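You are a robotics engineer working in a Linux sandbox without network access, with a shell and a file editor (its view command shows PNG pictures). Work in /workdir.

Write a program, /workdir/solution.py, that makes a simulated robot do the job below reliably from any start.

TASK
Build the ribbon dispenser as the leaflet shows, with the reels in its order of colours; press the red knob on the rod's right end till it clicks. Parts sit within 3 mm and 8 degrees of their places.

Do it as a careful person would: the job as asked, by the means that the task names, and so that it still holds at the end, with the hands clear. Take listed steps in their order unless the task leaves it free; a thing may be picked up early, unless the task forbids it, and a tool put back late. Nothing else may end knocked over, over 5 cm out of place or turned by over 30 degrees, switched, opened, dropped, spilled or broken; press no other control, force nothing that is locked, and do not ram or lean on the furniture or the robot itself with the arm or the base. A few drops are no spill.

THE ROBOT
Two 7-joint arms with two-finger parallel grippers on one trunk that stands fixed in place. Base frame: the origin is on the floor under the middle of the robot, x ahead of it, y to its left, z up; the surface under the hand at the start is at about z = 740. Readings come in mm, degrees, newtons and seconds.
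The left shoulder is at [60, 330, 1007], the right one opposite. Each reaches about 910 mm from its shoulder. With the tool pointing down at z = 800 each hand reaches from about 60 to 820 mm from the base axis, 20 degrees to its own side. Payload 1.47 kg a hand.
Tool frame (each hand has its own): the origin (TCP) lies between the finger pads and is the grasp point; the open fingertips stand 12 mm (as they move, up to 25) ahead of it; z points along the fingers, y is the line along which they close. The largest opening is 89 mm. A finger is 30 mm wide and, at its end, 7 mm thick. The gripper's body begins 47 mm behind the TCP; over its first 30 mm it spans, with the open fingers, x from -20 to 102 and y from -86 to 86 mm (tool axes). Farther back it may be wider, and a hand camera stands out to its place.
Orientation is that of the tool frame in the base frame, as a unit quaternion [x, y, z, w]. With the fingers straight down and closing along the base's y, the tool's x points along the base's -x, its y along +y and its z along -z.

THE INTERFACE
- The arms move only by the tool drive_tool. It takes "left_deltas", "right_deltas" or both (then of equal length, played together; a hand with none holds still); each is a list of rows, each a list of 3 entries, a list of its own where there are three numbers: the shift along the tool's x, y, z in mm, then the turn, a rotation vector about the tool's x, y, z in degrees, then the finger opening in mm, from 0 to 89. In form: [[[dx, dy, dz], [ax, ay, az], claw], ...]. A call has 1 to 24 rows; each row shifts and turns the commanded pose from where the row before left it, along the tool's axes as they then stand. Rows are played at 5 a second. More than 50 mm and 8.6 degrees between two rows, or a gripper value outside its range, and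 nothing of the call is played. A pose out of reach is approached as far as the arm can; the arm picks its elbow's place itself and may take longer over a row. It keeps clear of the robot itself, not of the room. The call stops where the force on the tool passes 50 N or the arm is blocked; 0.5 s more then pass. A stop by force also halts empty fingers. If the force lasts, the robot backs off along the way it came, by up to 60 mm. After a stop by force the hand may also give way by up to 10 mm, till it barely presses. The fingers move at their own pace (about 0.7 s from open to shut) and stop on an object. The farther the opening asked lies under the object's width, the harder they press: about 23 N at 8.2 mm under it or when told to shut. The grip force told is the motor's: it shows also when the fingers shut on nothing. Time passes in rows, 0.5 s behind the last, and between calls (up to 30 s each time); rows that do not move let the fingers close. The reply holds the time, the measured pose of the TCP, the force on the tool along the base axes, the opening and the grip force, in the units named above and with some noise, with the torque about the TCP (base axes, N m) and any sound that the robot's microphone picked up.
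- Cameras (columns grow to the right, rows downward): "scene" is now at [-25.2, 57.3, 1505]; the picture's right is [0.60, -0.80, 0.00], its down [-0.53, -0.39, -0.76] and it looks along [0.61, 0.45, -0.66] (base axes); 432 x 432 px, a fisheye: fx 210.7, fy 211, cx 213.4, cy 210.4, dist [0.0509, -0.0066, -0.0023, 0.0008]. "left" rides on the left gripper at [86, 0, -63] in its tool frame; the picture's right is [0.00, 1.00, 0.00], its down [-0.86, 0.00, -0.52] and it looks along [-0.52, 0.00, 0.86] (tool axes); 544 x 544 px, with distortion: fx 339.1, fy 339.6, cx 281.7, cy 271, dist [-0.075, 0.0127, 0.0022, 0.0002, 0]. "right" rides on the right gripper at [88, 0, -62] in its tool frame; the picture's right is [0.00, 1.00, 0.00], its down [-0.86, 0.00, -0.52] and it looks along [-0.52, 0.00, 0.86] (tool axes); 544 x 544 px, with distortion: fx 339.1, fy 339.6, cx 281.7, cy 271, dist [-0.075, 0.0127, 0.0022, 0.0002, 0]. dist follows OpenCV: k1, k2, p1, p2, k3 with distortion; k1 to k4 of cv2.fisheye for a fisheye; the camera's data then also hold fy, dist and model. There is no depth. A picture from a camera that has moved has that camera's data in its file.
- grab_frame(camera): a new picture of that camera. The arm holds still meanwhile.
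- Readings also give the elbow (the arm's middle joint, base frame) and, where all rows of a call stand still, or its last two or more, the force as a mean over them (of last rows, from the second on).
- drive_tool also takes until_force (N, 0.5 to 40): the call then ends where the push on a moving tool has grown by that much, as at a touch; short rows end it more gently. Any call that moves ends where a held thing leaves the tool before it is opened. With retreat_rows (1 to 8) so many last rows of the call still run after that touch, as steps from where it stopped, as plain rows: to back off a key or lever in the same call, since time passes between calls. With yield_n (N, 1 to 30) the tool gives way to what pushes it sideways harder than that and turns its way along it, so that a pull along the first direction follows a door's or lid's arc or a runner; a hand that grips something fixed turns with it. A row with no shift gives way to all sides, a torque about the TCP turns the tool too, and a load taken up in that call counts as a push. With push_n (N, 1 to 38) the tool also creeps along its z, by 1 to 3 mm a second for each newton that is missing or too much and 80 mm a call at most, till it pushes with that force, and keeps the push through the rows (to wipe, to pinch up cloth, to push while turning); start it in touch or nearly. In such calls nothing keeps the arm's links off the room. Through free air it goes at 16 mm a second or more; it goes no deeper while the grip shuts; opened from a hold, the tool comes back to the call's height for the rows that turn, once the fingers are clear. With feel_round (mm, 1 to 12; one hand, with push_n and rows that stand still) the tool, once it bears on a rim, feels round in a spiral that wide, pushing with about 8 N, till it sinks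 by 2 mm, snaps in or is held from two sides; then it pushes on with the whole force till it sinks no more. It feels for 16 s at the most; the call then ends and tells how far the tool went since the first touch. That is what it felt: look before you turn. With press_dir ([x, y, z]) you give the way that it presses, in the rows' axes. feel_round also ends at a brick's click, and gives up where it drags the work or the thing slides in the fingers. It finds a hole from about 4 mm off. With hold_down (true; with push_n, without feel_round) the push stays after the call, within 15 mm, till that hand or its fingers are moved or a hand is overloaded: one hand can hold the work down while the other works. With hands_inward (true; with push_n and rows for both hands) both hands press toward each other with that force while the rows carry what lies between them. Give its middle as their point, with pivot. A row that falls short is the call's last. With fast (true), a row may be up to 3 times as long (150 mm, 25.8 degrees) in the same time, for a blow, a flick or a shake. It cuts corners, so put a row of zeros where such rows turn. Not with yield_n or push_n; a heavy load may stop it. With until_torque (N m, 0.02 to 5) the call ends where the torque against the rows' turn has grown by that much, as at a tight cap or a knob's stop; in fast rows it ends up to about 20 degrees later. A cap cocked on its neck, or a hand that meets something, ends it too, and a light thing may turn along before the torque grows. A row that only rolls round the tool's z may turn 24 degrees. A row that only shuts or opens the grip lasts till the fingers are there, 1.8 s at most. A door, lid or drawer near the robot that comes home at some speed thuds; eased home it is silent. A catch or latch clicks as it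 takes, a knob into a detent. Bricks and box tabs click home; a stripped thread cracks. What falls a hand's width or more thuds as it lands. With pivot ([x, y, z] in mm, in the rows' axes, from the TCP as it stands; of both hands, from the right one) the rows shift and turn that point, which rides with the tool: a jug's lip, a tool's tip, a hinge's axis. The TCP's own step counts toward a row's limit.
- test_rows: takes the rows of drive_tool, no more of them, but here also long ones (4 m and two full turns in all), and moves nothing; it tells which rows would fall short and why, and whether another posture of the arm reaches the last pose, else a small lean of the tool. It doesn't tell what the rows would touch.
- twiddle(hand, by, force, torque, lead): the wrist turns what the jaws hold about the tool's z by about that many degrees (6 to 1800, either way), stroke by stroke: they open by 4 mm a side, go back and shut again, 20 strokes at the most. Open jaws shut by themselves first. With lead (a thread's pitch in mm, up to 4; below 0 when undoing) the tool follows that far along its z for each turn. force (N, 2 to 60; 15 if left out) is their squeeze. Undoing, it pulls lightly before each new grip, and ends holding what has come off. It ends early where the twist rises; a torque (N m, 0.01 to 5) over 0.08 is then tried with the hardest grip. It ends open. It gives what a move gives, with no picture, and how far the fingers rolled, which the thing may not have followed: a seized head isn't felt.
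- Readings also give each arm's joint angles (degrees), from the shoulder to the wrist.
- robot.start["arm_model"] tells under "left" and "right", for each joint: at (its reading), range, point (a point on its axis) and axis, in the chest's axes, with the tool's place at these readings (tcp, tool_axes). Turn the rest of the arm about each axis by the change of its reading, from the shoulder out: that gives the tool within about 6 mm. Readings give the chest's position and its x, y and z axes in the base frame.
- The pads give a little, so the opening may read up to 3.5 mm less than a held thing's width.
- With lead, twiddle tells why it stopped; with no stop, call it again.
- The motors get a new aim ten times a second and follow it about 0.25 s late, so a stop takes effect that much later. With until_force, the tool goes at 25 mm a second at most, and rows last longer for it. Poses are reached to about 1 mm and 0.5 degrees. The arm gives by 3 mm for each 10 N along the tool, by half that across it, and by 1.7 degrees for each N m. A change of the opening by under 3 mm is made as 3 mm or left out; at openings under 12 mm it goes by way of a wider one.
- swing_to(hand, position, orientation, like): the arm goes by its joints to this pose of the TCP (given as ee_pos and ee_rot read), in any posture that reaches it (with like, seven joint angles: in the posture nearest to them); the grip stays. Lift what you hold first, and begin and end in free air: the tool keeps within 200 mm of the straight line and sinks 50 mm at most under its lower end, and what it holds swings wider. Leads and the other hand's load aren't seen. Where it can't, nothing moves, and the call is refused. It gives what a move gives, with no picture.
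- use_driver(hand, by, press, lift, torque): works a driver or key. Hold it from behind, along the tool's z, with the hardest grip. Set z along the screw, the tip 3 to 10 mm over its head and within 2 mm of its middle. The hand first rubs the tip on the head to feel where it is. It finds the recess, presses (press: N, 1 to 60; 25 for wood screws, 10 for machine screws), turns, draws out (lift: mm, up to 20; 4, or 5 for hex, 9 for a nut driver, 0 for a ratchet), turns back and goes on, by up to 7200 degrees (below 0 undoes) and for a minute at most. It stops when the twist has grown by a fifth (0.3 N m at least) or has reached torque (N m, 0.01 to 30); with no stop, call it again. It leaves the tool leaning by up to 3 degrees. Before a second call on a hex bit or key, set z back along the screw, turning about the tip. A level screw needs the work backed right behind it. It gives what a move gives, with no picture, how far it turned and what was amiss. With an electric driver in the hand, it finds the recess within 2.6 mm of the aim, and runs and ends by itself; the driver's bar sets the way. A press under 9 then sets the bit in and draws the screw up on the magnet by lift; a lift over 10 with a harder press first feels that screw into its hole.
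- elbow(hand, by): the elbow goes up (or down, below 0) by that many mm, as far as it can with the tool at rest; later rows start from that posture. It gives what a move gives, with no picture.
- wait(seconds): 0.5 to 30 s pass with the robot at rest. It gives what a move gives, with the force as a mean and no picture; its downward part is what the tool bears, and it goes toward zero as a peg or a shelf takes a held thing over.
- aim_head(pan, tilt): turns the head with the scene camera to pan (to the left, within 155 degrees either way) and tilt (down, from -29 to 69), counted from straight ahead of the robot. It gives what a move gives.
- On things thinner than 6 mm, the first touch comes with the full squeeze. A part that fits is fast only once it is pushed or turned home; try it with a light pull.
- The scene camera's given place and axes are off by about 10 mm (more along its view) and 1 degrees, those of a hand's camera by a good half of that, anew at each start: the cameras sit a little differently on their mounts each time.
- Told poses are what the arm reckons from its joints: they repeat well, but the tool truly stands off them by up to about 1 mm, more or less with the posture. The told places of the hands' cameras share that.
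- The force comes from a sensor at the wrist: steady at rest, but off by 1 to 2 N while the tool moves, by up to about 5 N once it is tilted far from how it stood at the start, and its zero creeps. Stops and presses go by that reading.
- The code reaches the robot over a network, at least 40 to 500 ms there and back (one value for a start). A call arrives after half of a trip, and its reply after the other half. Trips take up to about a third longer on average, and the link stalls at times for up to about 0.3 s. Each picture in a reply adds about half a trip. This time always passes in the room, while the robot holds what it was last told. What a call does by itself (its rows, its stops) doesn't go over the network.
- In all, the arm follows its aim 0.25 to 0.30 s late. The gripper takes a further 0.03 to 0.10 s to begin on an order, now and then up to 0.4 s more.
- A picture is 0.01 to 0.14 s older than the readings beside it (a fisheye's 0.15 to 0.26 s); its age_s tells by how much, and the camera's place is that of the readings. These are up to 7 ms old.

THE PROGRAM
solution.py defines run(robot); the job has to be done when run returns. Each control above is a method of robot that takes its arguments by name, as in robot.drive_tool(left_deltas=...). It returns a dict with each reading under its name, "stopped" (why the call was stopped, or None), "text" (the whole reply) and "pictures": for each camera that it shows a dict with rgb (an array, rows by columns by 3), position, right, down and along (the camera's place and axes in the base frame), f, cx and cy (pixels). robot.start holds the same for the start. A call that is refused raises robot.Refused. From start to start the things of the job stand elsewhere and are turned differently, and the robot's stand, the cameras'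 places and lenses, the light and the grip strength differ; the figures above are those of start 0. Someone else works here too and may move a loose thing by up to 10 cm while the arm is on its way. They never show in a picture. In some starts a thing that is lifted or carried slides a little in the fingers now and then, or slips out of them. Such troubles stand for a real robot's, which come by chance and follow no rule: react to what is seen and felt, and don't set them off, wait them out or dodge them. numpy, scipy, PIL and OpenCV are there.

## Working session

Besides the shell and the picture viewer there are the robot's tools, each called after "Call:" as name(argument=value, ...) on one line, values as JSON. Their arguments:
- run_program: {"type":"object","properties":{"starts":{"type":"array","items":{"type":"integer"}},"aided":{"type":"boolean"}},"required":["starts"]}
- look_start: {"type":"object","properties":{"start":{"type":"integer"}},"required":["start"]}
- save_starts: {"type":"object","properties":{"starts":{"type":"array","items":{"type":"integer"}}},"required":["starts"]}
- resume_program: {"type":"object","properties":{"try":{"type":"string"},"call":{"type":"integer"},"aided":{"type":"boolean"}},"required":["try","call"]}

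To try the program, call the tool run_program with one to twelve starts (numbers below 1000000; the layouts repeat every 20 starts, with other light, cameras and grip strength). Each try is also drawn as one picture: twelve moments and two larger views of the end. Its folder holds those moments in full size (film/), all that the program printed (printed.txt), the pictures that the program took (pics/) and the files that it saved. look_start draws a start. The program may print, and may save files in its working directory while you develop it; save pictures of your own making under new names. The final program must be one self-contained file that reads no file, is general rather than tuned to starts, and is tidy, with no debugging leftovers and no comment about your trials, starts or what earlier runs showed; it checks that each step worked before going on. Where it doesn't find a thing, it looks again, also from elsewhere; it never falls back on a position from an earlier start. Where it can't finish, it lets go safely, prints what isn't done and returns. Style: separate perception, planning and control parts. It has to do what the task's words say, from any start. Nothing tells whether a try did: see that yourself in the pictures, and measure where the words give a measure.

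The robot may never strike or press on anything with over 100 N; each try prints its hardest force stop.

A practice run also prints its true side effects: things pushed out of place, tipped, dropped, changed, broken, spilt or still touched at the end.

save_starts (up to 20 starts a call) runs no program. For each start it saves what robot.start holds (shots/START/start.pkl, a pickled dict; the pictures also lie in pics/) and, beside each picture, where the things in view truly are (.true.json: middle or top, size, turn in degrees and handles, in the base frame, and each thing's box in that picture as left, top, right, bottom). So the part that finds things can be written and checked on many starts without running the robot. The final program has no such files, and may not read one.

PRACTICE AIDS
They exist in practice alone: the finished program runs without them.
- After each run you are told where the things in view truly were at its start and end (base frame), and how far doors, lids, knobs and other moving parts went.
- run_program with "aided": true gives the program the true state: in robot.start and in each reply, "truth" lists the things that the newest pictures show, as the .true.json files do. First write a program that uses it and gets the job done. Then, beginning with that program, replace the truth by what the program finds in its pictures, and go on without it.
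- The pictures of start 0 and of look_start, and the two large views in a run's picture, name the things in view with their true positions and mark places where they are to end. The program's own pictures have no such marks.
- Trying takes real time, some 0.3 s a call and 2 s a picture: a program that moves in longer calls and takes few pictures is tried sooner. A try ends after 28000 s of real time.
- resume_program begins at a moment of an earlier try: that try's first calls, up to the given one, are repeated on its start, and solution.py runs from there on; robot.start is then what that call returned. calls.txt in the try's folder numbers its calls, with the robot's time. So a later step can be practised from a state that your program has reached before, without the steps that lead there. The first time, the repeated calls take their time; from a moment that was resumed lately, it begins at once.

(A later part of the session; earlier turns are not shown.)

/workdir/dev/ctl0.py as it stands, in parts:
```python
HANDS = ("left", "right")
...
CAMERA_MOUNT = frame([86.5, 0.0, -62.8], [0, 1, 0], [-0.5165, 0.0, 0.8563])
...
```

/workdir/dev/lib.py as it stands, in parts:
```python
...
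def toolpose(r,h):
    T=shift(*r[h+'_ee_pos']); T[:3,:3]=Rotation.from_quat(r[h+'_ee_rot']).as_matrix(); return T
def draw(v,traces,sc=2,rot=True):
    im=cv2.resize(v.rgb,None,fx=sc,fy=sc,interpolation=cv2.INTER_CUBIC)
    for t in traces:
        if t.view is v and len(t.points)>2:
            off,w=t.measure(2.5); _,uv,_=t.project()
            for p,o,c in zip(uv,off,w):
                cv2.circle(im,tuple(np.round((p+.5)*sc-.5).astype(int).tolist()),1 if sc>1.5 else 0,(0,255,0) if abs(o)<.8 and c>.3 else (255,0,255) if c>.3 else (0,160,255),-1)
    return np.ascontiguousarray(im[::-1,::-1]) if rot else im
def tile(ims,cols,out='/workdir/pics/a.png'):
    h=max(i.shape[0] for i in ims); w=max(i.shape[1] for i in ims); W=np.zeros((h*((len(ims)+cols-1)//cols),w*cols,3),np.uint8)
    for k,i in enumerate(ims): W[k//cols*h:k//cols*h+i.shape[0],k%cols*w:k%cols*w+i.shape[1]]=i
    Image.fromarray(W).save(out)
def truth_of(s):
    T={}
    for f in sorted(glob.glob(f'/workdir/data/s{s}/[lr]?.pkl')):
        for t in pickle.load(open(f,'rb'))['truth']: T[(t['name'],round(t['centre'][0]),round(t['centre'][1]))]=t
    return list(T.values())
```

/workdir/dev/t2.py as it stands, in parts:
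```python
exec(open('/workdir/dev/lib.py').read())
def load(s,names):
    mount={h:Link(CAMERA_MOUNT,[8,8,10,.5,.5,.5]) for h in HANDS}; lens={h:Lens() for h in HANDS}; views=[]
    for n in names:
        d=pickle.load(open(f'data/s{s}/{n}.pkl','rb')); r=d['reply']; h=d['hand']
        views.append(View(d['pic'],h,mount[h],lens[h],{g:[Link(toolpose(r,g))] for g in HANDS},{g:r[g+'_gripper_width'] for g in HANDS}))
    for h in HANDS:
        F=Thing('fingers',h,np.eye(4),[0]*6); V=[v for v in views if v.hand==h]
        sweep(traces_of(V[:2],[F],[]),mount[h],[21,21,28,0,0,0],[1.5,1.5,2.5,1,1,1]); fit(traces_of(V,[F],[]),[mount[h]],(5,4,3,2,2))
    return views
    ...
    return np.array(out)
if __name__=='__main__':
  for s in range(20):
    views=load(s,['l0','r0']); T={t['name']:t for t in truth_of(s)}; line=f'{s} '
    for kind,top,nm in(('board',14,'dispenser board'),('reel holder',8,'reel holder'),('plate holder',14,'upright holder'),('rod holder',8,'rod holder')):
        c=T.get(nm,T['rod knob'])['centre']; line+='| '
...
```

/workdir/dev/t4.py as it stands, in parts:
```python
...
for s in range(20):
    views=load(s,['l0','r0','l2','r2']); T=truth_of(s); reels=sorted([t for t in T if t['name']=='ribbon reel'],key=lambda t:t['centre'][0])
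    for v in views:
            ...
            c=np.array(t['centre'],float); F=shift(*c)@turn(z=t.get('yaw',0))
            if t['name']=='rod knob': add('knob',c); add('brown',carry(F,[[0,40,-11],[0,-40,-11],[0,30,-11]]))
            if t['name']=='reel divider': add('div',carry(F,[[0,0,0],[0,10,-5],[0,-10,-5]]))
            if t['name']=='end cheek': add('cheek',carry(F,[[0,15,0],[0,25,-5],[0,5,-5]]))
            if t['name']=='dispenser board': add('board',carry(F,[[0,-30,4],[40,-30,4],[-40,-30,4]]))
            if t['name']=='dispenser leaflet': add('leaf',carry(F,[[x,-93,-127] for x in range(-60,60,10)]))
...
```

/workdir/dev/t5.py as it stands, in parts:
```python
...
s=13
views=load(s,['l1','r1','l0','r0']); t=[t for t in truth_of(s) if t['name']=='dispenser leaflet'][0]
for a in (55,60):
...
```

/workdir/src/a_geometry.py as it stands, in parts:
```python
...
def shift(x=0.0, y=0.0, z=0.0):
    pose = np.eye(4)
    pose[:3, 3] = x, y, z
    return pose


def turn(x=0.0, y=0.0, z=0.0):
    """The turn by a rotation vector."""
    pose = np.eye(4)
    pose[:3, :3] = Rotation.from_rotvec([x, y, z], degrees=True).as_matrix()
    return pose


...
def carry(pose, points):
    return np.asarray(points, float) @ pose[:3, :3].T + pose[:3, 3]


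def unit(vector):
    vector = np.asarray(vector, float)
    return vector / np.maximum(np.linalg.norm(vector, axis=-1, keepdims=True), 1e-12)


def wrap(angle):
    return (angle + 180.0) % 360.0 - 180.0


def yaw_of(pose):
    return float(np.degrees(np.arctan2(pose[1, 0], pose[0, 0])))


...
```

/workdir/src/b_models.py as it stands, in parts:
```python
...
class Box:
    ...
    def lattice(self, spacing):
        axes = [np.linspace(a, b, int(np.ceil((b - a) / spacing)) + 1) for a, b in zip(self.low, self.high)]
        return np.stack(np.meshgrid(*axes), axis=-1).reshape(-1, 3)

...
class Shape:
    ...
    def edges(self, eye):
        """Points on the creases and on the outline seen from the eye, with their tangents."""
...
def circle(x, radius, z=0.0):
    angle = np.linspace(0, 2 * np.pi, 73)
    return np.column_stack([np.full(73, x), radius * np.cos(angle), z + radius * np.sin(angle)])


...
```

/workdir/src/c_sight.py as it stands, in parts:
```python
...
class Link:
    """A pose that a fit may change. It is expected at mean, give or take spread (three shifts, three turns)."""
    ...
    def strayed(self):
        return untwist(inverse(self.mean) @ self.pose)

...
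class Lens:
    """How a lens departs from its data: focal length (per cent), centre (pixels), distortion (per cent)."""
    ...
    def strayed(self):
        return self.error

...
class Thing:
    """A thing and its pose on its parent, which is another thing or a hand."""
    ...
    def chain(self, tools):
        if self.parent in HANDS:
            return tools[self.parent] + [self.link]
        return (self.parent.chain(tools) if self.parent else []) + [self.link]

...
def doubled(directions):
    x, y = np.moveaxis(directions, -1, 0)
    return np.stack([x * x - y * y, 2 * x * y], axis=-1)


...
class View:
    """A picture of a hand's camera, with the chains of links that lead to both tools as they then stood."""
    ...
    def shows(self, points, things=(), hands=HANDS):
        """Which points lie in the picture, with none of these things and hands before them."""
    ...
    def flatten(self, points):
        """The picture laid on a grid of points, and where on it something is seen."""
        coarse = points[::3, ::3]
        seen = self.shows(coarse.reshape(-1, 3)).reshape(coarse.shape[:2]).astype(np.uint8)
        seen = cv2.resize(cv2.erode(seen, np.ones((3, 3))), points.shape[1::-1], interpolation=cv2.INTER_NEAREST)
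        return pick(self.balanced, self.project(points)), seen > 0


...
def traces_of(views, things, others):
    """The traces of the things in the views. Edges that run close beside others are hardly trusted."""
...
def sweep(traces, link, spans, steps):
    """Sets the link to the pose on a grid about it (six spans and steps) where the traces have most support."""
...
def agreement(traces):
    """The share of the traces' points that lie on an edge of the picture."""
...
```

View /workdir/pics/a.png

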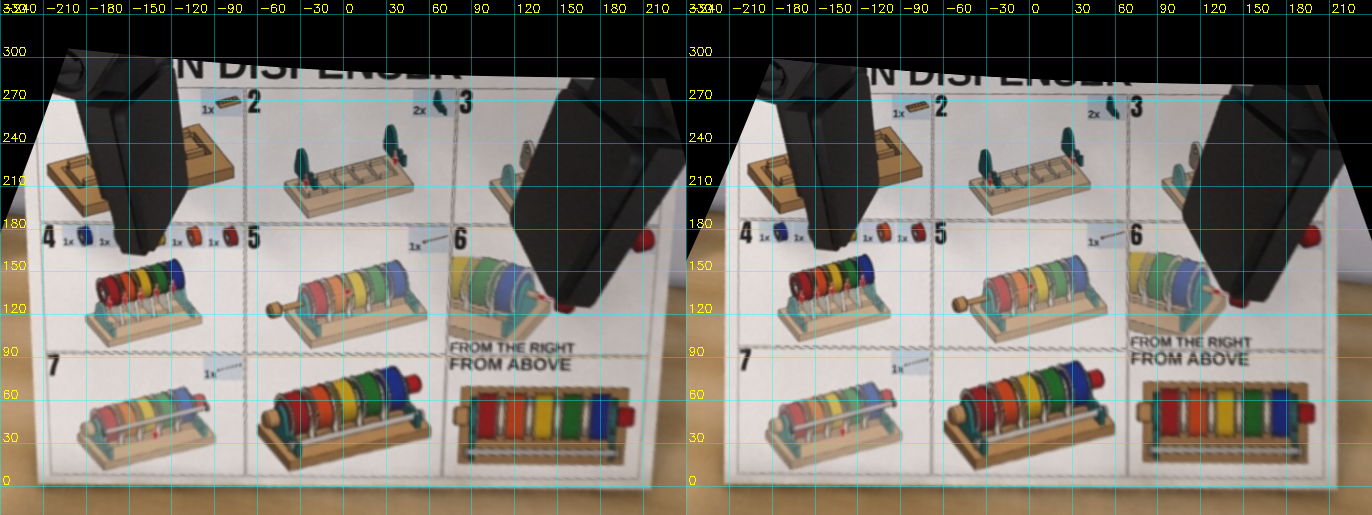

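```bash
cd /workdir; cat > src/d_scene.py <<'E'


# ---------------------------------------------------------------------------
# Perception, second half: finding the things and keeping track of them
# ---------------------------------------------------------------------------

CELL = 2.0                      # the mesh of maps of the table
LEAFLET_SLOPE = 60.0
ON_TABLE = (20, 20, 0, 0, 0, 10)
IN_SEAT = {"reel": (2, 0.7, 0.4, 0, 1.5, 2), "divider": (0.5, 0.5, 0.3, 0.5, 1.5, 1),
           "cheek": (0.5, 0.5, 0.3, 0.5, 1.5, 1), "rod": (5, 0.7, 0.5, 0, 0.4, 0.5),
           "knob": (2, 1, 0.5, 0, 2, 4), "bar": (5, 0.7, 0.5, 0, 0.4, 0.5)}
HALF_TURN = turn(z=180)


def is_brown(colour):
    hue, saturation, brightness = np.moveaxis(colour, -1, 0)
    return ((hue < 27) | (hue > 350)) & (saturation > 0.25) & (saturation < 0.75) & (brightness < 0.46)


def is_pale(colour):
    return (colour[..., 1] < 0.25) & (colour[..., 2] > 0.3)


def is_vivid(colour):
    return (colour[..., 1] > 0.66) & (colour[..., 2] > 0.18)


def has_hue(colour, hue):
    """Wood is near to orange and yellow in hue, so these have to be the more saturated."""
    least = 0.7 if abs(wrap(hue - 30)) < 25 else 0.45
    near = 10 if abs(wrap(hue - 25)) < 40 else 22
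    return (np.abs(wrap(colour[..., 0] - hue)) < near) & (colour[..., 1] > least) & (colour[..., 2] > 0.12)


FEATURES = {
    "edges": edge_field,
    "brown": lambda image: is_brown(hsv(image))[..., None],
    "white": lambda image: is_pale(hsv(image))[..., None] - 0.5,
    "parts": lambda image: (is_vivid(hsv(image)) | is_pale(hsv(image)))[..., None],
}


def patch(x0, x1, y0, y1, weight):
    """Rows of x, y and value, which fill a rectangle and sum to the weight."""
    points = Box([x0, y0, 0], [x1, y1, 0]).lattice(1.0)
    points[:, 2] = weight / len(points)
    return points


def surround(x, y, weight, width=14.0):
    return np.vstack([patch(-x, x, y, y + width, weight * 0.35), patch(-x, x, -y - width, -y, weight * 0.35),
                      patch(x, x + width, -y, y, weight * 0.15), patch(-x - width, -x, -y, y, weight * 0.15)])


def stencil(kind, seats):
    """How a board or holder with parts at these places looks from above: layers of height, feature and rows."""
    shape = SHAPES[kind]
    x, y, _ = shape.hull.high
    if kind == "board":
        top = shape.points[:, 2] == BOARD_TOP
        layers = [(BOARD_TOP, "edges", np.hstack([shape.points[top, :2], shape.tangents[top, :2] * 2 / top.sum()]))]
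    else:
        layers = [(8.0, "brown", np.vstack([patch(-x, x, -y, y, 1), surround(x + 4, y + 4, -1)]))]
    spots = [(carry(pose, SHAPES[part].middle * [1, 0, 1]), SHAPES[part].hull.high)
             for part, pose in seats if part not in ("rod", "bar")]
    if spots:
        rows = [patch(at[0] - size[0], at[0] + size[0], at[1] - size[1] * 0.7, at[1] + size[1] * 0.7, 1 / len(spots))
                for at, size in spots]
        layers.append((spots[0][0][2] + 5, "parts", np.vstack(rows + [surround(x + 10, y + 20, -1)])))
    return layers


LEAFLET_STENCIL = [(0.0, "white", np.vstack([patch(-208, 208, 1, 11, 1), patch(-208, 208, -13, -1, -1),
                                             patch(-232, -214, 1, 11, -0.1), patch(214, 232, 1, 11, -0.1)]))]


def scan(views, table, layers, yaws, count, apart_by=30.0):
    """The best places on the table for a stencil, as pairs of score and pose."""
    x, y = np.meshgrid(np.arange(130, 930, CELL), np.arange(-560, 900, CELL))
    reach = int(max(np.linalg.norm(rows[:, :2], axis=1).max() for _, _, rows in layers) / CELL) + 2
    maps = []
    for height, feature, _ in layers:
        grid = np.dstack([x, y, np.full(x.shape, table + height)])
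        flats = [view.flatten(grid) for view in views]
        mean = sum(FEATURES[feature](image) * seen[..., None] for image, seen in flats)
        mean = mean / np.maximum(sum(seen * 1.0 for _, seen in flats), 1)[..., None]
        maps.append(np.pad(mean.astype(np.float32), ((reach, reach), (reach, reach), (0, 0))))
    best, best_yaw = np.full(x.shape, -np.inf), np.zeros(x.shape)
    for yaw in yaws:
        spin, score = turn(z=yaw)[:2, :2].T, 0.0
        for (_, feature, rows), seen in zip(layers, maps):
            values = rows[:, 2:]
            if feature == "edges":
                values = -doubled(unit(values @ spin)) * np.linalg.norm(values, axis=1, keepdims=True)
            cells = np.round(rows[:, :2] @ spin / CELL).astype(int) + reach
            template = np.zeros((2 * reach + 1, 2 * reach + 1, values.shape[1]), np.float32)
            np.add.at(template, (cells[:, 1], cells[:, 0]), values)
            score = score + cv2.matchTemplate(seen, template, cv2.TM_CCORR)
        best_yaw[score > best] = yaw
        best = np.maximum(best, score)
    found = []
    for _ in range(count):
        cell = np.unravel_index(best.argmax(), best.shape)
        found.append((best[cell], shift(x[cell], y[cell]) @ turn(z=best_yaw[cell])))
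        best[np.hypot(x - x[cell], y - y[cell]) < apart_by] = -np.inf
    return found


class Scene:
    """What the robot knows of its cameras, the table and the things on it."""

    def __init__(self):
        self.mounts = {hand: Link(CAMERA_MOUNT, (8, 8, 10, 0.6, 0.6, 0.6)) for hand in HANDS}
        self.lenses = {hand: Lens() for hand in HANDS}
        self.fingers = [Thing("fingers", hand, np.eye(4), (0.05, 0.05, 0.2, 0, 0, 0)) for hand in HANDS]
        self.table = Thing("table", None, shift(z=740.0), (0, 0, 8, 0, 0, 0))
        self.things, self.leaflets = [], []

    @property
    def height(self):
        return self.table.pose()[2, 3]

    def all_of(self, *kinds):
        return [thing for thing in self.things if thing.kind in kinds]

    def the(self, kind):
        return next(iter(self.all_of(kind)), None)

    def load(self, carrier):
        return [thing for thing in self.things if thing.parent is carrier]

    def settle(self, views, things, reaches=((5, 3), (2, 2)), also=()):
        """Fits the things to the views and tells for each how well it agrees with them."""
        slack = [link for view in views for chain in view.tools.values() for link in chain[1:]]
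        for stage in reaches:
            traces = traces_of(views, things, self.things)
            fit(traces, [thing.link for thing in things] + slack + list(also), stage)
        return {thing: agreement([trace for trace in traces if trace.thing is thing]) for thing in things}

    def best_views(self, views, thing, count):
        """The views that show most of a thing, near ones first."""
        def worth(view):
            points = carry(thing.pose(view.tools), thing.shape.core)
            return view.shows(points).mean() ** 3 / np.linalg.norm(points[0] - view.eye)

        return sorted(views, key=worth, reverse=True)[:count]

    def core_colours(self, views, thing):
        others = [other for other in self.things if other is not thing]
        found = [np.zeros((0, 3))]
        for view in views:
            points = carry(thing.pose(view.tools), thing.shape.core)
            seen = view.shows(points, others)
            if seen.any():
                found.append(view.colours(points[seen]))
        return np.vstack(found)

    # The cameras

    def sight_cameras(self, views):
        """Finds roughly how each camera sits on its hand, from the open fingers."""
        for fingers in self.fingers:
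            own, mount = [view for view in views if view.hand == fingers.parent], self.mounts[fingers.parent]
            sweep(traces_of(own[:2], [fingers], []), mount, (21, 21, 28, 0, 0, 0), (1.5, 1.5, 2.5, 1, 1, 1))
            fit(traces_of(own, [fingers], []), [mount], (5, 4, 3, 2))

    def calibrate(self, views):
        """Fits cameras, table and things to all views at once."""
        cameras = [*self.mounts.values(), *self.lenses.values(), self.table.link]
        self.settle(views, self.things + self.fingers, ((8, 6, 4), (4, 3)), cameras)
        sharp = [thing for thing in self.things if thing.kind not in SEATS]
        holders = [holder.link for holder in self.all_of(*SEATS)]
        return self.settle(views, sharp + self.fingers, ((3, 2, 2, 2),), cameras + holders)

    # The board and the holders

    def find(self, views, kind):
        """Finds the board or a holder, with what it carries. Tells whether it is there."""
        carrier = self.the(kind)
        new = carrier is None
        if new:
            carrier = Thing(kind, self.table, np.eye(4), ON_TABLE)
            self.things += [carrier] + [Thing(kinds[0], carrier, pose, IN_SEAT[kinds[0]])
                                        for kinds, pose in SEATS.get(kind, [])]
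        load, before = self.load(carrier), carrier.link
        layers = stencil(kind, [(part.kind, part.link.mean) for part in load])
        yaws = np.arange(0, 180 if new and kind != "board" else 360, 4.0)
        tries = []
        for score, pose in scan(views, self.height, layers, yaws, 3):
            if score < 0.3 or tries and score < 0.7 * tries[0][2]:
                break
            for flip in (np.eye(4), shift(y=2 * SLOT_Y) @ HALF_TURN) if kind == "board" else (np.eye(4),):
                carrier.put(self.table, pose @ flip, ON_TABLE)
                tries.append((self.home_in(self.best_views(views, carrier, 3), carrier), carrier.link, score))
        share, carrier.link, _ = max(tries, key=lambda entry: entry[0] + entry[2], default=(0, before, 0))
        if share < 0.25:
            carrier.link = before
            if new:
                self.things = [thing for thing in self.things if thing not in [carrier] + load]
            return False
        if new:
            self.tell_parts(self.best_views(views, carrier, 4), carrier)
        return True

    def home_in(self, views, carrier, span=9.0):
        """Brings a roughly known carrier and its load on to the edges. Tells the agreement."""
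        shares = []
        group = [carrier] + self.load(carrier)
        sweep(traces_of(views, group, self.things), carrier.link, (span, span, 0, 0, 0, 4), (1.5, 1.5, 1, 1, 1, 1))
        for view in views:
            start = carrier.link.pose
            traces = traces_of([view], group, self.things)
            fit(traces, [carrier.link], (6, 4, 3, 2))
            shares.append((agreement(traces), carrier.link.pose))
            carrier.link.pose = start
        share, carrier.link.pose = max(shares, key=lambda entry: entry[0])
        return share

    def tell_parts(self, views, holder):
        """Finds out which kind of part each seat holds, and which way round."""
        for part in self.load(holder):
            if part.kind == "divider" and is_vivid(self.core_colours(views, part)).mean() > 0.25:
                part.kind, part.shape = "cheek", SHAPES["cheek"]
        if holder.kind == "rod holder":
            self.choose_way(views, holder, [holder] + self.load(holder), shift())
        for part in self.load(holder):
            if part.kind in ("cheek", "rod", "knob"):
                self.choose_way(views, part, [part], shift())

    def choose_way(self, views, thing, group, offset):
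        """Turns a thing round if the group then agrees better with the views."""
        tries = []
        for flip in (np.eye(4), offset @ HALF_TURN):
            link = Link(thing.link.mean @ flip if thing.parent is not self.table else thing.link.pose @ flip,
                        thing.link.spread)
            tries.append([0.0, link])
        for entry in tries:
            thing.link = entry[1]
            start = thing.link.pose
            for view in views:
                traces = traces_of([view], group, self.things)
                loose = Link(start, (3, 3, 2, 0, 0, 2))
                thing.link = loose
                traces = traces_of([view], group, self.things)
                fit(traces, [loose], (5, 3, 2))
                entry[0] += agreement(traces)
        thing.link = max(tries, key=lambda entry: entry[0])[1]
        self.margin = getattr(self, 'margin', []) + [(thing.kind, round(abs(tries[0][0] - tries[1][0]), 2))]

    def learn_colours(self, views):
        for part in self.all_of("reel", "cheek", "knob"):
            colours = self.core_colours(views, part)
            hues = colours[is_vivid(colours), 0]
            if len(hues):
                part.colour = hues[np.abs(wrap(hues[:200, None] - hues[:200])).sum(axis=1).argmin()]

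    # The leaflets

    def find_leaflets(self, views):
        """Finds the sheets that lean at the back by their lower edges."""
        found = scan(views, self.height, LEAFLET_STENCIL, np.arange(-120, -59, 1.0), 2, apart_by=400.0)
        self.leaflets = [self.table.pose() @ pose @ turn(x=LEAFLET_SLOPE) for score, pose in found if score > 0.06]
        self.leaflet_scores = [round(float(score), 2) for score, _ in found]

    def read_order(self, views):
        """The reels from left to right, as a leaflet's last panel shows them from above; None if none is read."""
        reels = self.all_of("reel")
        x, y = np.meshgrid(np.arange(65.0, 215.0), np.arange(20.0, 85.0))
        readings = []
        for leaflet, view in itertools.product(self.leaflets, views):
            image, seen = view.flatten(carry(leaflet, np.dstack([x, y, np.zeros(x.shape)])))
            spots = []
            for reel in reels:
                cover = cv2.blur((has_hue(hsv(image), reel.colour) & seen) * 1.0, (9, 25))
                best = cover >= cover.max() - 0.05
                spots.append((np.median(x[best]), cover.max()))
            places, covers = np.array(spots).T
            gaps = np.diff(np.sort(places))
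            if covers.min() > 0.5 and np.ptp(gaps) < 0.4 * gaps.mean():
                readings.append((covers.min(), np.argsort(places)))
        return [reels[i] for i in max(readings, key=lambda entry: entry[0])[1]] if readings else None
E
cat > dev/t6.py <<'E'
exec(open('/workdir/dev/lib.py').read())
def survey(s,names=('l0','r0','l1','r1','l2','r2','l3','r3')):
    S=Scene(); views=[]
    for n in names:
        d=pickle.load(open(f'data/s{s}/{n}.pkl','rb')); r=d['reply']; h=d['hand']
        views.append(View(d['pic'],h,S.mounts[h],S.lenses[h],{g:[Link(toolpose(r,g)),Link(np.eye(4),[.4]*3+[.1]*3)] for g in HANDS},{g:r[g+'_gripper_width'] for g in HANDS}))
    return S,views
NAME={'board':'dispenser board','reel':'ribbon reel','divider':'reel divider','cheek':'end cheek','rod':'reel rod','knob':'rod knob','bar':'guide bar'}
if __name__=='__main__':
  for s in map(int,sys.argv[1:]):
    t0=time.time(); S,views=survey(s); S.sight_cameras(views); ok=[S.find(views,k) for k in('board',*SEATS)]; t1=time.time()
    sh=S.calibrate(views); t2=time.time(); S.learn_colours(views); S.find_leaflets(views); order=S.read_order(views); T=truth_of(s); E=[]
    for th in S.things:
        if th.kind in NAME:
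            c=carry(th.pose(),th.shape.middle); d=min((np.array(t['centre'])-c for t in T if t['name']==NAME[th.kind]),key=np.linalg.norm,default=np.full(3,9.)); E.append(d)
    E=np.array(E); tb=[t for t in T if t['name']=='dispenser board'][0]; lf=[t for t in T if t['name']=='dispenser leaflet']
    print(s,all(ok),'t %.0f %.0f %.0f'%(t1-t0,t2-t1,time.time()-t2),'tab %.2f'%S.height,'mean',E.mean(0),'max',np.abs(E).max(0),'yaw %.1f'%wrap(yaw_of(S.the('board').pose())-tb['yaw']),'min',*['%s %.2f'%(k.kind,v) for k,v in sorted(sh.items(),key=lambda e:e[1])[:2]],[int(r.colour) for r in order] if order else None)
    print('    ',S.margin,'knob',round(yaw_of(S.the('knob').pose())),S.leaflet_scores,[(L[:2,3].round(),round(yaw_of(L))) for L in S.leaflets],[carry(shift(*t['centre'])@turn(z=t['yaw']),[0,-96.5,0])[:2].round() for t in lf])
    pickle.dump((S.mounts,S.lenses),open(f'data/cal{s}.pkl','wb'))
  tr=traces_of(views,S.things+S.fingers,S.things); tile([draw(v,tr,1.0 if 0 else 1) for v in views],4)
E
python3 dev/t6.py 0 1
```

```text
0 True t 9 3 1 tab 740.82 mean [ 0.15  0.07 -0.86] max [0.96 0.89 1.32] yaw 0.5 min knob 0.56 bar 0.64 [358, 19, 47, 128, 228]
     [('cheek', np.float64(0.82)), ('cheek', np.float64(0.52)), ('rod holder', np.float64(0.17)), ('rod', np.float64(0.24)), ('knob', np.float64(0.04))] knob 93 [1.05, 0.41] [(array([592.,  80.]), -95), (array([844., 412.]), -90)] [array([590.,  79.])]
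1 True t 9 4 1 tab 740.28 mean [ 0.48  0.59 -0.33] max [1.13 1.43 0.78] yaw -0.1 min knob 0.68 fingers 0.70 [358, 20, 47, 128, 227]
     [('cheek', np.float64(0.84)), ('cheek', np.float64(1.27)), ('rod holder', np.float64(0.49)), ('rod', np.float64(0.57)), ('knob', np.float64(0.29))] knob -75 [1.06, 0.53] [(array([658.,  -2.]), -90), (array([676., 472.]), -90)] [array([656.,  -2.])]
```

```bash
cd /workdir; sed -i 's/round(abs(tries\[0\]\[0\] - tries\[1\]\[0\]), 2))\]/round(float(abs(tries[0][0] - tries[1][0])), 2))]/; s/\[(thing.kind, round/[(thing.kind[:5], round/' src/d_scene.py; export OMP_NUM_THREADS=1; (python3 dev/t6.py 2 3 4 5 6 7 8 9 10 > /tmp/o1 &  python3 dev/t6.py 11 12 13 14 15 16 17 18 19 > /tmp/o2; wait); cat /tmp/o1 /tmp/o2 | sed 's/array//g'
```

```text
2 True t 10 4 1 tab 740.73 mean [ 0.47  0.34 -0.81] max [1.68 1.82 1.23] yaw -0.5 min reel 0.53 rod 0.58 [359, 22, 46, 126, 228]
     [('cheek', 0.8), ('cheek', 0.78), ('rod h', 0.3), ('rod', 0.03), ('knob', 0.14)] knob -80 [1.04, 0.75] [(([622., -46.]), -88), (([626., 536.]), -90)] [([621., -44.])]
3 True t 10 4 1 tab 740.15 mean [ 0.9   0.2  -0.22] max [1.49 1.02 0.65] yaw -0.1 min bar 0.57 knob 0.66 [359, 19, 45, 126, 228]
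     [('cheek', 1.23), ('cheek', 0.75), ('rod h', 0.2), ('rod', 0.48), ('knob', 0.36)] knob -102 [1.05, 0.58] [(([648.,   8.]), -91), (([674., 622.]), -90)] [([647.,   9.])]
4 True t 9 4 1 tab 741.11 mean [ 0.33  0.51 -1.17] max [0.91 0.97 1.61] yaw 0.2 min reel 0.56 cheek 0.69 [358, 18, 47, 128, 229]
     [('cheek', 1.0), ('cheek', 0.94), ('rod h', 0.32), ('rod', 0.59), ('knob', 0.38)] knob -80 [1.06, 0.81] [(([630., 140.]), -88), (([ 844., -260.]), -90)] [([628., 142.])]
5 True t 9 4 1 tab 740.77 mean [ 0.35  1.11 -0.79] max [62.25 19.08  1.27] yaw 0.3 min rod 0.38 reel 0.58 [359, 19, 45, 126, 228]
     [('cheek', 0.68), ('cheek', 1.25), ('rod h', 0.05), ('rod', 0.06), ('knob', 0.09)] knob -79 [1.01, 0.64] [(([616.,  24.]), -90), (([676., 588.]), -90)] [([614.,  27.])]
6 True t 9 4 1 tab 740.87 mean [ 0.17  0.24 -0.95] max [0.72 2.17 1.49] yaw 0.0 min rod 0.60 knob 0.65 [0, 20, 44, 126, 228]
     [('cheek', 1.19), ('cheek', 1.02), ('rod h', 0.3), ('rod', 0.28), ('knob', 0.04)] knob -82 [1.05, 0.45] [(([762., -26.]), -92), (([776., 558.]), -90)] []
7 True t 8 4 1 tab 740.49 mean [ 0.42 -0.1  -0.58] max [1.17 0.67 0.99] yaw -0.4 min knob 0.54 bar 0.58 [358, 20, 47, 127, 227]
     [('cheek', 1.19), ('cheek', 0.9), ('rod h', 0.26), ('rod', 0.33), ('knob', 0.07)] knob 92 [1.04, 0.77] [(([590., -44.]), -86), (([626., 536.]), -90)] [([588., -39.])]
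8 True t 8 4 1 tab 741.14 mean [ 0.63  0.49 -1.18] max [1.14 4.12 1.64] yaw -0.3 min rod 0.59 bar 0.59 [0, 19, 45, 125, 228]
     [('cheek', 0.79), ('cheek', 0.83), ('rod h', 0.52), ('rod', 0.2), ('knob', 0.27)] knob -91 [1.03, 1.01] [(([ 654., -144.]), -91), (([676., 490.]), -90)] [([ 652., -140.])]
9 True t 8 4 1 tab 740.98 mean [ 0.33 -0.28 -1.02] max [1.08 0.64 1.48] yaw 0.2 min knob 0.58 bar 0.65 [358, 19, 47, 128, 229]
     [('cheek', 0.87), ('cheek', 0.94), ('rod h', 0.2), ('rod', 0.3), ('knob', 0.07)] knob -79 [1.03, 0.78] [(([628., -44.]), -92), (([626., 536.]), -90)] [([627., -41.])]
10 True t 9 4 1 tab 740.94 mean [ 0.41 -0.18 -1.  ] max [1.13 0.85 1.44] yaw 0.0 min reel 0.71 divider 0.72 [359, 19, 45, 126, 227]
     [('cheek', 1.37), ('cheek', 1.23), ('rod h', 0.46), ('rod', 0.4), ('knob', 0.44)] knob -90 [1.08, 0.46] [(([748., 230.]), -97), (([ 928., -292.]), -90)] []
11 True t 9 5 1 tab 741.03 mean [ 0.39 -0.34 -1.09] max [1.23 0.84 1.53] yaw 0.1 min cheek 0.62 reel 0.62 [359, 19, 45, 127, 227]
     [('cheek', 0.74), ('cheek', 0.93), ('rod h', 0.11), ('rod', 0.22), ('knob', 0.17)] knob -85 [1.07, 1.01] [(([ 720., -116.]), -88), (([728., 490.]), -90)] []
12 True t 9 5 1 tab 740.73 mean [ 1.56  0.38 -0.76] max [2.95 1.42 1.23] yaw -0.5 min reel 0.63 cheek 0.64 [359, 20, 46, 125, 228]
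     [('cheek', 0.85), ('cheek', 1.05), ('rod h', 0.52), ('rod', 0.52), ('knob', 0.36)] knob -95 [1.06, 0.65] [(([690.,  72.]), -96), (([728., 574.]), -90)] [([689.,  74.])]
13 True t 9 4 1 tab 741.10 mean [ 0.31  0.77 -1.15] max [61.67 23.55  1.6 ] yaw -0.4 min rod 0.48 reel 0.66 [358, 19, 47, 127, 228]
     [('cheek', 1.4), ('cheek', 0.93), ('rod h', 0.08), ('rod', 0.07), ('knob', 0.21)] knob -75 [1.02, 0.64] [(([610., -90.]), -81), (([846., 236.]), -91)] [([608., -88.])]
14 True t 9 4 1 tab 740.61 mean [ 0.73  0.51 -0.64] max [1.38 2.1  1.11] yaw -0.1 min bar 0.60 reel 0.64 [358, 19, 47, 127, 228]
     [('cheek', 0.81), ('cheek', 1.21), ('rod h', 0.07), ('rod', 0.31), ('knob', 0.26)] knob -69 [1.04, 0.83] [(([630., -36.]), -90), (([626., 474.]), -90)] [([628., -35.])]
15 True t 9 4 1 tab 740.07 mean [ 0.88 -0.08 -0.13] max [1.59 0.79 0.57] yaw 0.4 min rod 0.64 knob 0.67 [0, 21, 46, 123, 227]
     [('cheek', 1.02), ('cheek', 1.2), ('rod h', 0.28), ('rod', 0.58), ('knob', 0.12)] knob -100 [1.06, 0.42] [(([768.,  60.]), -85), (([776., 570.]), -90)] []
16 True t 8 4 1 tab 740.88 mean [ 0.16  0.03 -0.89] max [1.15 0.54 1.42] yaw 0.4 min bar 0.49 reel 0.58 [359, 19, 47, 126, 228]
     [('cheek', 0.78), ('cheek', 1.13), ('rod h', 0.3), ('rod', 0.47), ('knob', 0.22)] knob -98 [1.05, 0.78] [(([628., 168.]), -93), (([ 846., -252.]), -90)] [([625., 165.])]
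17 True t 9 4 1 tab 740.72 mean [ 0.03  0.04 -0.81] max [0.54 0.67 1.22] yaw -0.2 min bar 0.49 knob 0.53 [0, 19, 43, 126, 228]
     [('cheek', 0.62), ('cheek', 1.03), ('rod h', 0.19), ('rod', 0.21), ('knob', 0.09)] knob 61 [1.05, 0.46] [(([746.,  74.]), -92), (([776., 588.]), -90)] []
18 True t 8 4 1 tab 740.55 mean [ 0.22  0.33 -0.57] max [0.77 1.03 1.05] yaw 0.2 min knob 0.72 rod 0.74 [359, 19, 44, 127, 227]
     [('cheek', 1.21), ('cheek', 1.25), ('rod h', 0.53), ('rod', 0.67), ('knob', 0.66)] knob -84 [1.01, 0.72] [(([630., -70.]), -89), (([676., 586.]), -90)] [([629., -68.])]
19 True t 9 4 1 tab 740.85 mean [ 0.47 -0.16 -0.9 ] max [1.06 0.9  1.35] yaw -0.3 min knob 0.67 reel 0.69 [0, 18, 44, 123, 228]
     [('cheek', 0.72), ('cheek', 1.25), ('rod h', 0.4), ('rod', 0.36), ('knob', 0.08)] knob -79 [1.06, 0.41] [(([714., 130.]), -89), (([ 928., -296.]), -90)] []
```

```bash
cd /workdir; python3 - <<'E'
s=open('src/d_scene.py').read()
a=s.index('    def tell_parts'); b=s.index('    def learn_colours')
s=s[:a]+'''    def tell_parts(self, views, holder):
        """Finds out by their colours which kind of part each seat holds, and where the cheeks' arms are."""
        def share(part, test):
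            return test(self.core_colours(views, part)).sum()

        for part in self.load(holder):
            if part.kind == "divider" and share(part, is_vivid) > share(part, is_pale):
                part.kind, part.shape = "cheek", SHAPES["cheek"]
                self.choose_way(part, lambda: share(part, is_vivid))
            elif part.kind == "bar":
                self.choose_way(holder, lambda: share(part, is_pale))

    @staticmethod
    def choose_way(thing, merit):
        """Turns a thing round if that has more merit."""
        links = [Link(pose, thing.link.spread) for pose in (thing.link.pose, thing.link.pose @ HALF_TURN)]
        merits = []
        for thing.link in links:
            merits.append(merit())
        thing.link = links[int(np.argmax(merits))]
        MARGIN.append((thing.kind[:5], np.round(merits, 2)))

    def tell_ends(self, views):
        """Finds out at which ends the rod has its head and the knob its bore."""
        rod, knob = self.the("rod"), self.the("knob")

        def rod_merit():
            sweep(traces_of(views, [rod], self.things), rod.link, (12, 0, 0, 0, 0, 0), (1, 1, 1, 1, 1, 1))
            return self.settle(views, [rod])[rod]

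        self.choose_way(rod, rod_merit)
        self.settle(views, [knob])
        self.choose_way(knob, lambda: self.bore_shade(views, knob))

    def bore_shade(self, views, knob):
        """How much darker the middle of the knob's face is than its rim, where the bore ought to be."""
        points = np.vstack([circle(-KNOB_HALF, 2.0)[::6], circle(-KNOB_HALF, 7.2)[::6]])
        shades = []
        for view in views:
            pose = knob.pose(view.tools)
            facing = unit(view.eye - pose[:3, 3]) @ -pose[:3, 0]
            if facing > 0.25 and view.shows(carry(pose, points), self.things).all():
                middle, rim = view.colours(carry(pose, points))[:, 2].reshape(2, -1).mean(axis=1)
                shades.append(1 - middle / rim)
        return max(shades, default=0.1)

'''+s[b:]
s=s.replace('HALF_TURN = turn(z=180)\n','HALF_TURN = turn(z=180)\nMARGIN = []\n')
s=s.replace('''        sharp = [thing''','''        self.tell_ends(views)
        sharp = [thing''')
open('src/d_scene.py','w').write(s)
s=open('dev/t6.py').read()
s=s.replace("print('    ',S.margin,'knob',round(yaw_of(S.the('knob').pose())),S.leaflet_scores,[(L[:2,3].round(),round(yaw_of(L))) for L in S.leaflets],[carry(shift(*t['centre'])@turn(z=t['yaw']),[0,-96.5,0])[:2].round() for t in lf])","print('    ',*[f'{a} {b}' for a,b in MARGIN],'knob',round(yaw_of(S.the('knob').pose()))); MARGIN.clear()\n    if os.environ.get('V'):\n      for h in HANDS: print(h,S.mounts[h].strayed(),S.lenses[h].error)\n      for v in views: print(v.hand,v.tools[v.hand][1].strayed())\n      print(E.T)")
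open('dev/t6.py','w').write(s)
E
V=1 python3 dev/t6.py 5 13 17 12
```

```text
5 True t 8 4 1 tab 740.72 mean [ 0.45  0.66 -0.69] max [1.24 1.75 1.22] yaw 0.3 min bar 0.52 reel 0.59 [359, 19, 45, 126, 228]
     cheek [435 541] cheek [482 578] rod h [   0 1000] rod [0.72 0.59] knob [0.08 0.05] knob -80
left [-9.57 -0.4  -7.35 -0.67 -0.56  0.42] [ 0.02 -0.21 -0.37  0.02]
right [ 2.5  -2.43 -8.86 -0.58 -0.13 -0.18] [-0.17 -0.39 -1.45  0.01]
left [ 0.03  0.01 -0.02  0.01 -0.    0.  ]
right [ 0.11 -0.13  0.02 -0.01  0.03  0.03]
left [ 0.03 -0.22 -0.    0.06 -0.01  0.03]
right [-0.17 -0.03 -0.09  0.02 -0.03  0.  ]
left [-0.05  0.1  -0.12 -0.02 -0.01 -0.  ]
right [ 0.27  0.08 -0.05 -0.03  0.03  0.01]
left [ 0.01  0.26  0.4  -0.03 -0.03 -0.02]
right [-0.2   0.31 -0.1  -0.06 -0.06  0.01]
[[ 0.05 -0.29 -0.47  0.56  0.39  0.55  0.8   1.02  1.24  0.96  0.4   0.39  0.16  0.5   0.48]
 [ 0.71  0.89  0.73  0.59  0.34  0.09  0.91  0.54  0.44  1.07  0.93  0.74  1.75  0.09  0.16]
 [-1.22 -0.67 -0.61 -0.73 -0.7  -0.8  -0.78 -0.77 -0.7  -0.7  -0.7  -0.73 -0.05 -0.64 -0.61]]
13 True t 8 3 1 tab 741.05 mean [ 0.46  0.29 -1.05] max [0.97 1.7  1.55] yaw -0.4 min bar 0.58 reel 0.66 [358, 19, 47, 127, 228]
     cheek [565 709] cheek [377 469] rod h [  0 600] rod [0.81 0.72] knob [0.25 0.1 ] knob -75
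left [-6.76  1.72  6.31  0.42  0.21 -0.67] [ 0.11 -0.53  0.24  0.  ]
right [ 6.32  1.57  2.05  0.09  0.02 -0.22] [-0.12 -0.37 -1.09  0.02]
left [-0.15 -0.16 -0.12  0.03 -0.03  0.08]
right [-0.07 -0.   -0.12 -0.01 -0.02  0.01]
left [ 0.03 -0.21  0.13 -0.    0.01  0.1 ]
right [-0.16 -0.17 -0.08  0.04 -0.02  0.02]
left [ 0.09  0.08  0.1  -0.04  0.04 -0.04]
right [ 0.29  0.13 -0.16 -0.04  0.05 -0.01]
left [ 0.05  0.26  0.1   0.   -0.01 -0.13]
right [ 0.09  0.05  0.23  0.06 -0.02 -0.04]
[[ 0.3  -0.16  0.79  0.56  0.01  0.23  0.97  0.33  0.35  0.95  0.52  0.36  0.21  0.8   0.71]
 [ 0.2  -0.08 -0.26  0.37  0.06 -0.36  0.6  -0.13  0.41  0.92  0.09  0.68  1.7   0.46 -0.29]
 [-1.55 -0.97 -1.09 -1.05 -1.26 -1.05 -1.13 -1.03 -1.06 -0.93 -1.07 -1.05 -0.64 -1.03 -0.8 ]]
17 True t 8 4 1 tab 740.52 mean [ 0.04  0.13 -0.63] max [0.51 0.74 1.1 ] yaw -0.2 min bar 0.51 rod 0.55 [0, 19, 43, 126, 228]
     cheek [544 682] cheek [493 631] rod h [   0 1155] rod [0.56 0.45] knob [0.09 0.08] knob -119
left [-0.26  6.2   7.46 -0.04  0.22  0.31] [-0.07 -0.17 -0.24  0.05]
right [ 1.76 -0.21 -1.31 -0.28  0.22  0.19] [ 0.04 -0.07 -0.11  0.05]
left [ 0.07  0.15 -0.13 -0.05 -0.04  0.  ]
right [-0.17 -0.1  -0.07  0.   -0.03  0.04]
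left [-0.05 -0.07 -0.03 -0.   -0.    0.01]
right [-0.09 -0.11  0.12  0.02 -0.02 -0.05]
left [-0.01  0.13  0.04 -0.03 -0.04  0.09]
right [ 0.2  -0.09 -0.32 -0.04  0.02 -0.01]
left [-0.08 -0.05  0.05  0.01  0.08 -0.07]
right [ 0.03 -0.06  0.37  0.05  0.01  0.  ]
[[-0.   -0.12 -0.51  0.21  0.26  0.48  0.28 -0.19 -0.17  0.17 -0.11 -0.15 -0.01  0.28  0.12]
 [-0.31  0.33 -0.22  0.41 -0.03 -0.49 -0.28 -0.1   0.    0.14  0.42  0.65  0.74  0.59  0.09]
 [-1.02 -0.75 -0.5  -0.56 -0.56 -0.45 -0.67 -0.64 -0.67 -0.57 -0.48 -0.38 -1.1  -0.83 -0.28]]
12 True t 7 4 1 tab 740.63 mean [ 0.4   0.41 -0.64] max [0.92 0.99 1.13] yaw -0.2 min reel 0.65 knob 0.67 [359, 20, 46, 125, 228]
     cheek [379 294] cheek [542 454] rod h [   0 1051] rod [0.86 0.75] knob [0.13 0.12] knob -95
left [ 0.44 -1.96 -2.88  0.06 -0.07 -0.24] [-0.07 -0.11 -0.03 -0.02]
right [ 5.47  1.53 -2.68 -0.22 -0.18 -0.64] [ 0.17  0.51 -0.96  0.05]
left [ 0.06  0.02 -0.02  0.02  0.05  0.01]
right [ 0.09  0.16 -0.05 -0.08  0.02 -0.06]
left [-0.06  0.02 -0.02  0.02  0.    0.05]
right [-0.17 -0.08  0.05  0.03 -0.05 -0.03]
left [-0.19  0.13 -0.03 -0.02 -0.06 -0.03]
right [ 0.06 -0.09 -0.08  0.03  0.08  0.04]
left [-0.06 -0.05 -0.08 -0.05  0.01 -0.02]
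right [-0.28 -0.19  0.15  0.08 -0.08  0.02]
[[ 0.45  0.27  0.08 -0.17  0.53  0.6   0.25  0.42  0.73  0.45  0.5   0.92  0.23  0.36  0.4 ]
 [ 0.1   0.39  0.51  0.65 -0.24 -0.18  0.05  0.99  0.9   0.77  0.75  0.85  0.37  0.12  0.19]
 [-1.13 -0.63 -0.74 -0.62 -0.64 -0.69 -0.6  -0.62 -0.6  -0.58 -0.72 -0.64 -0.59 -0.76 -0.1 ]]
```

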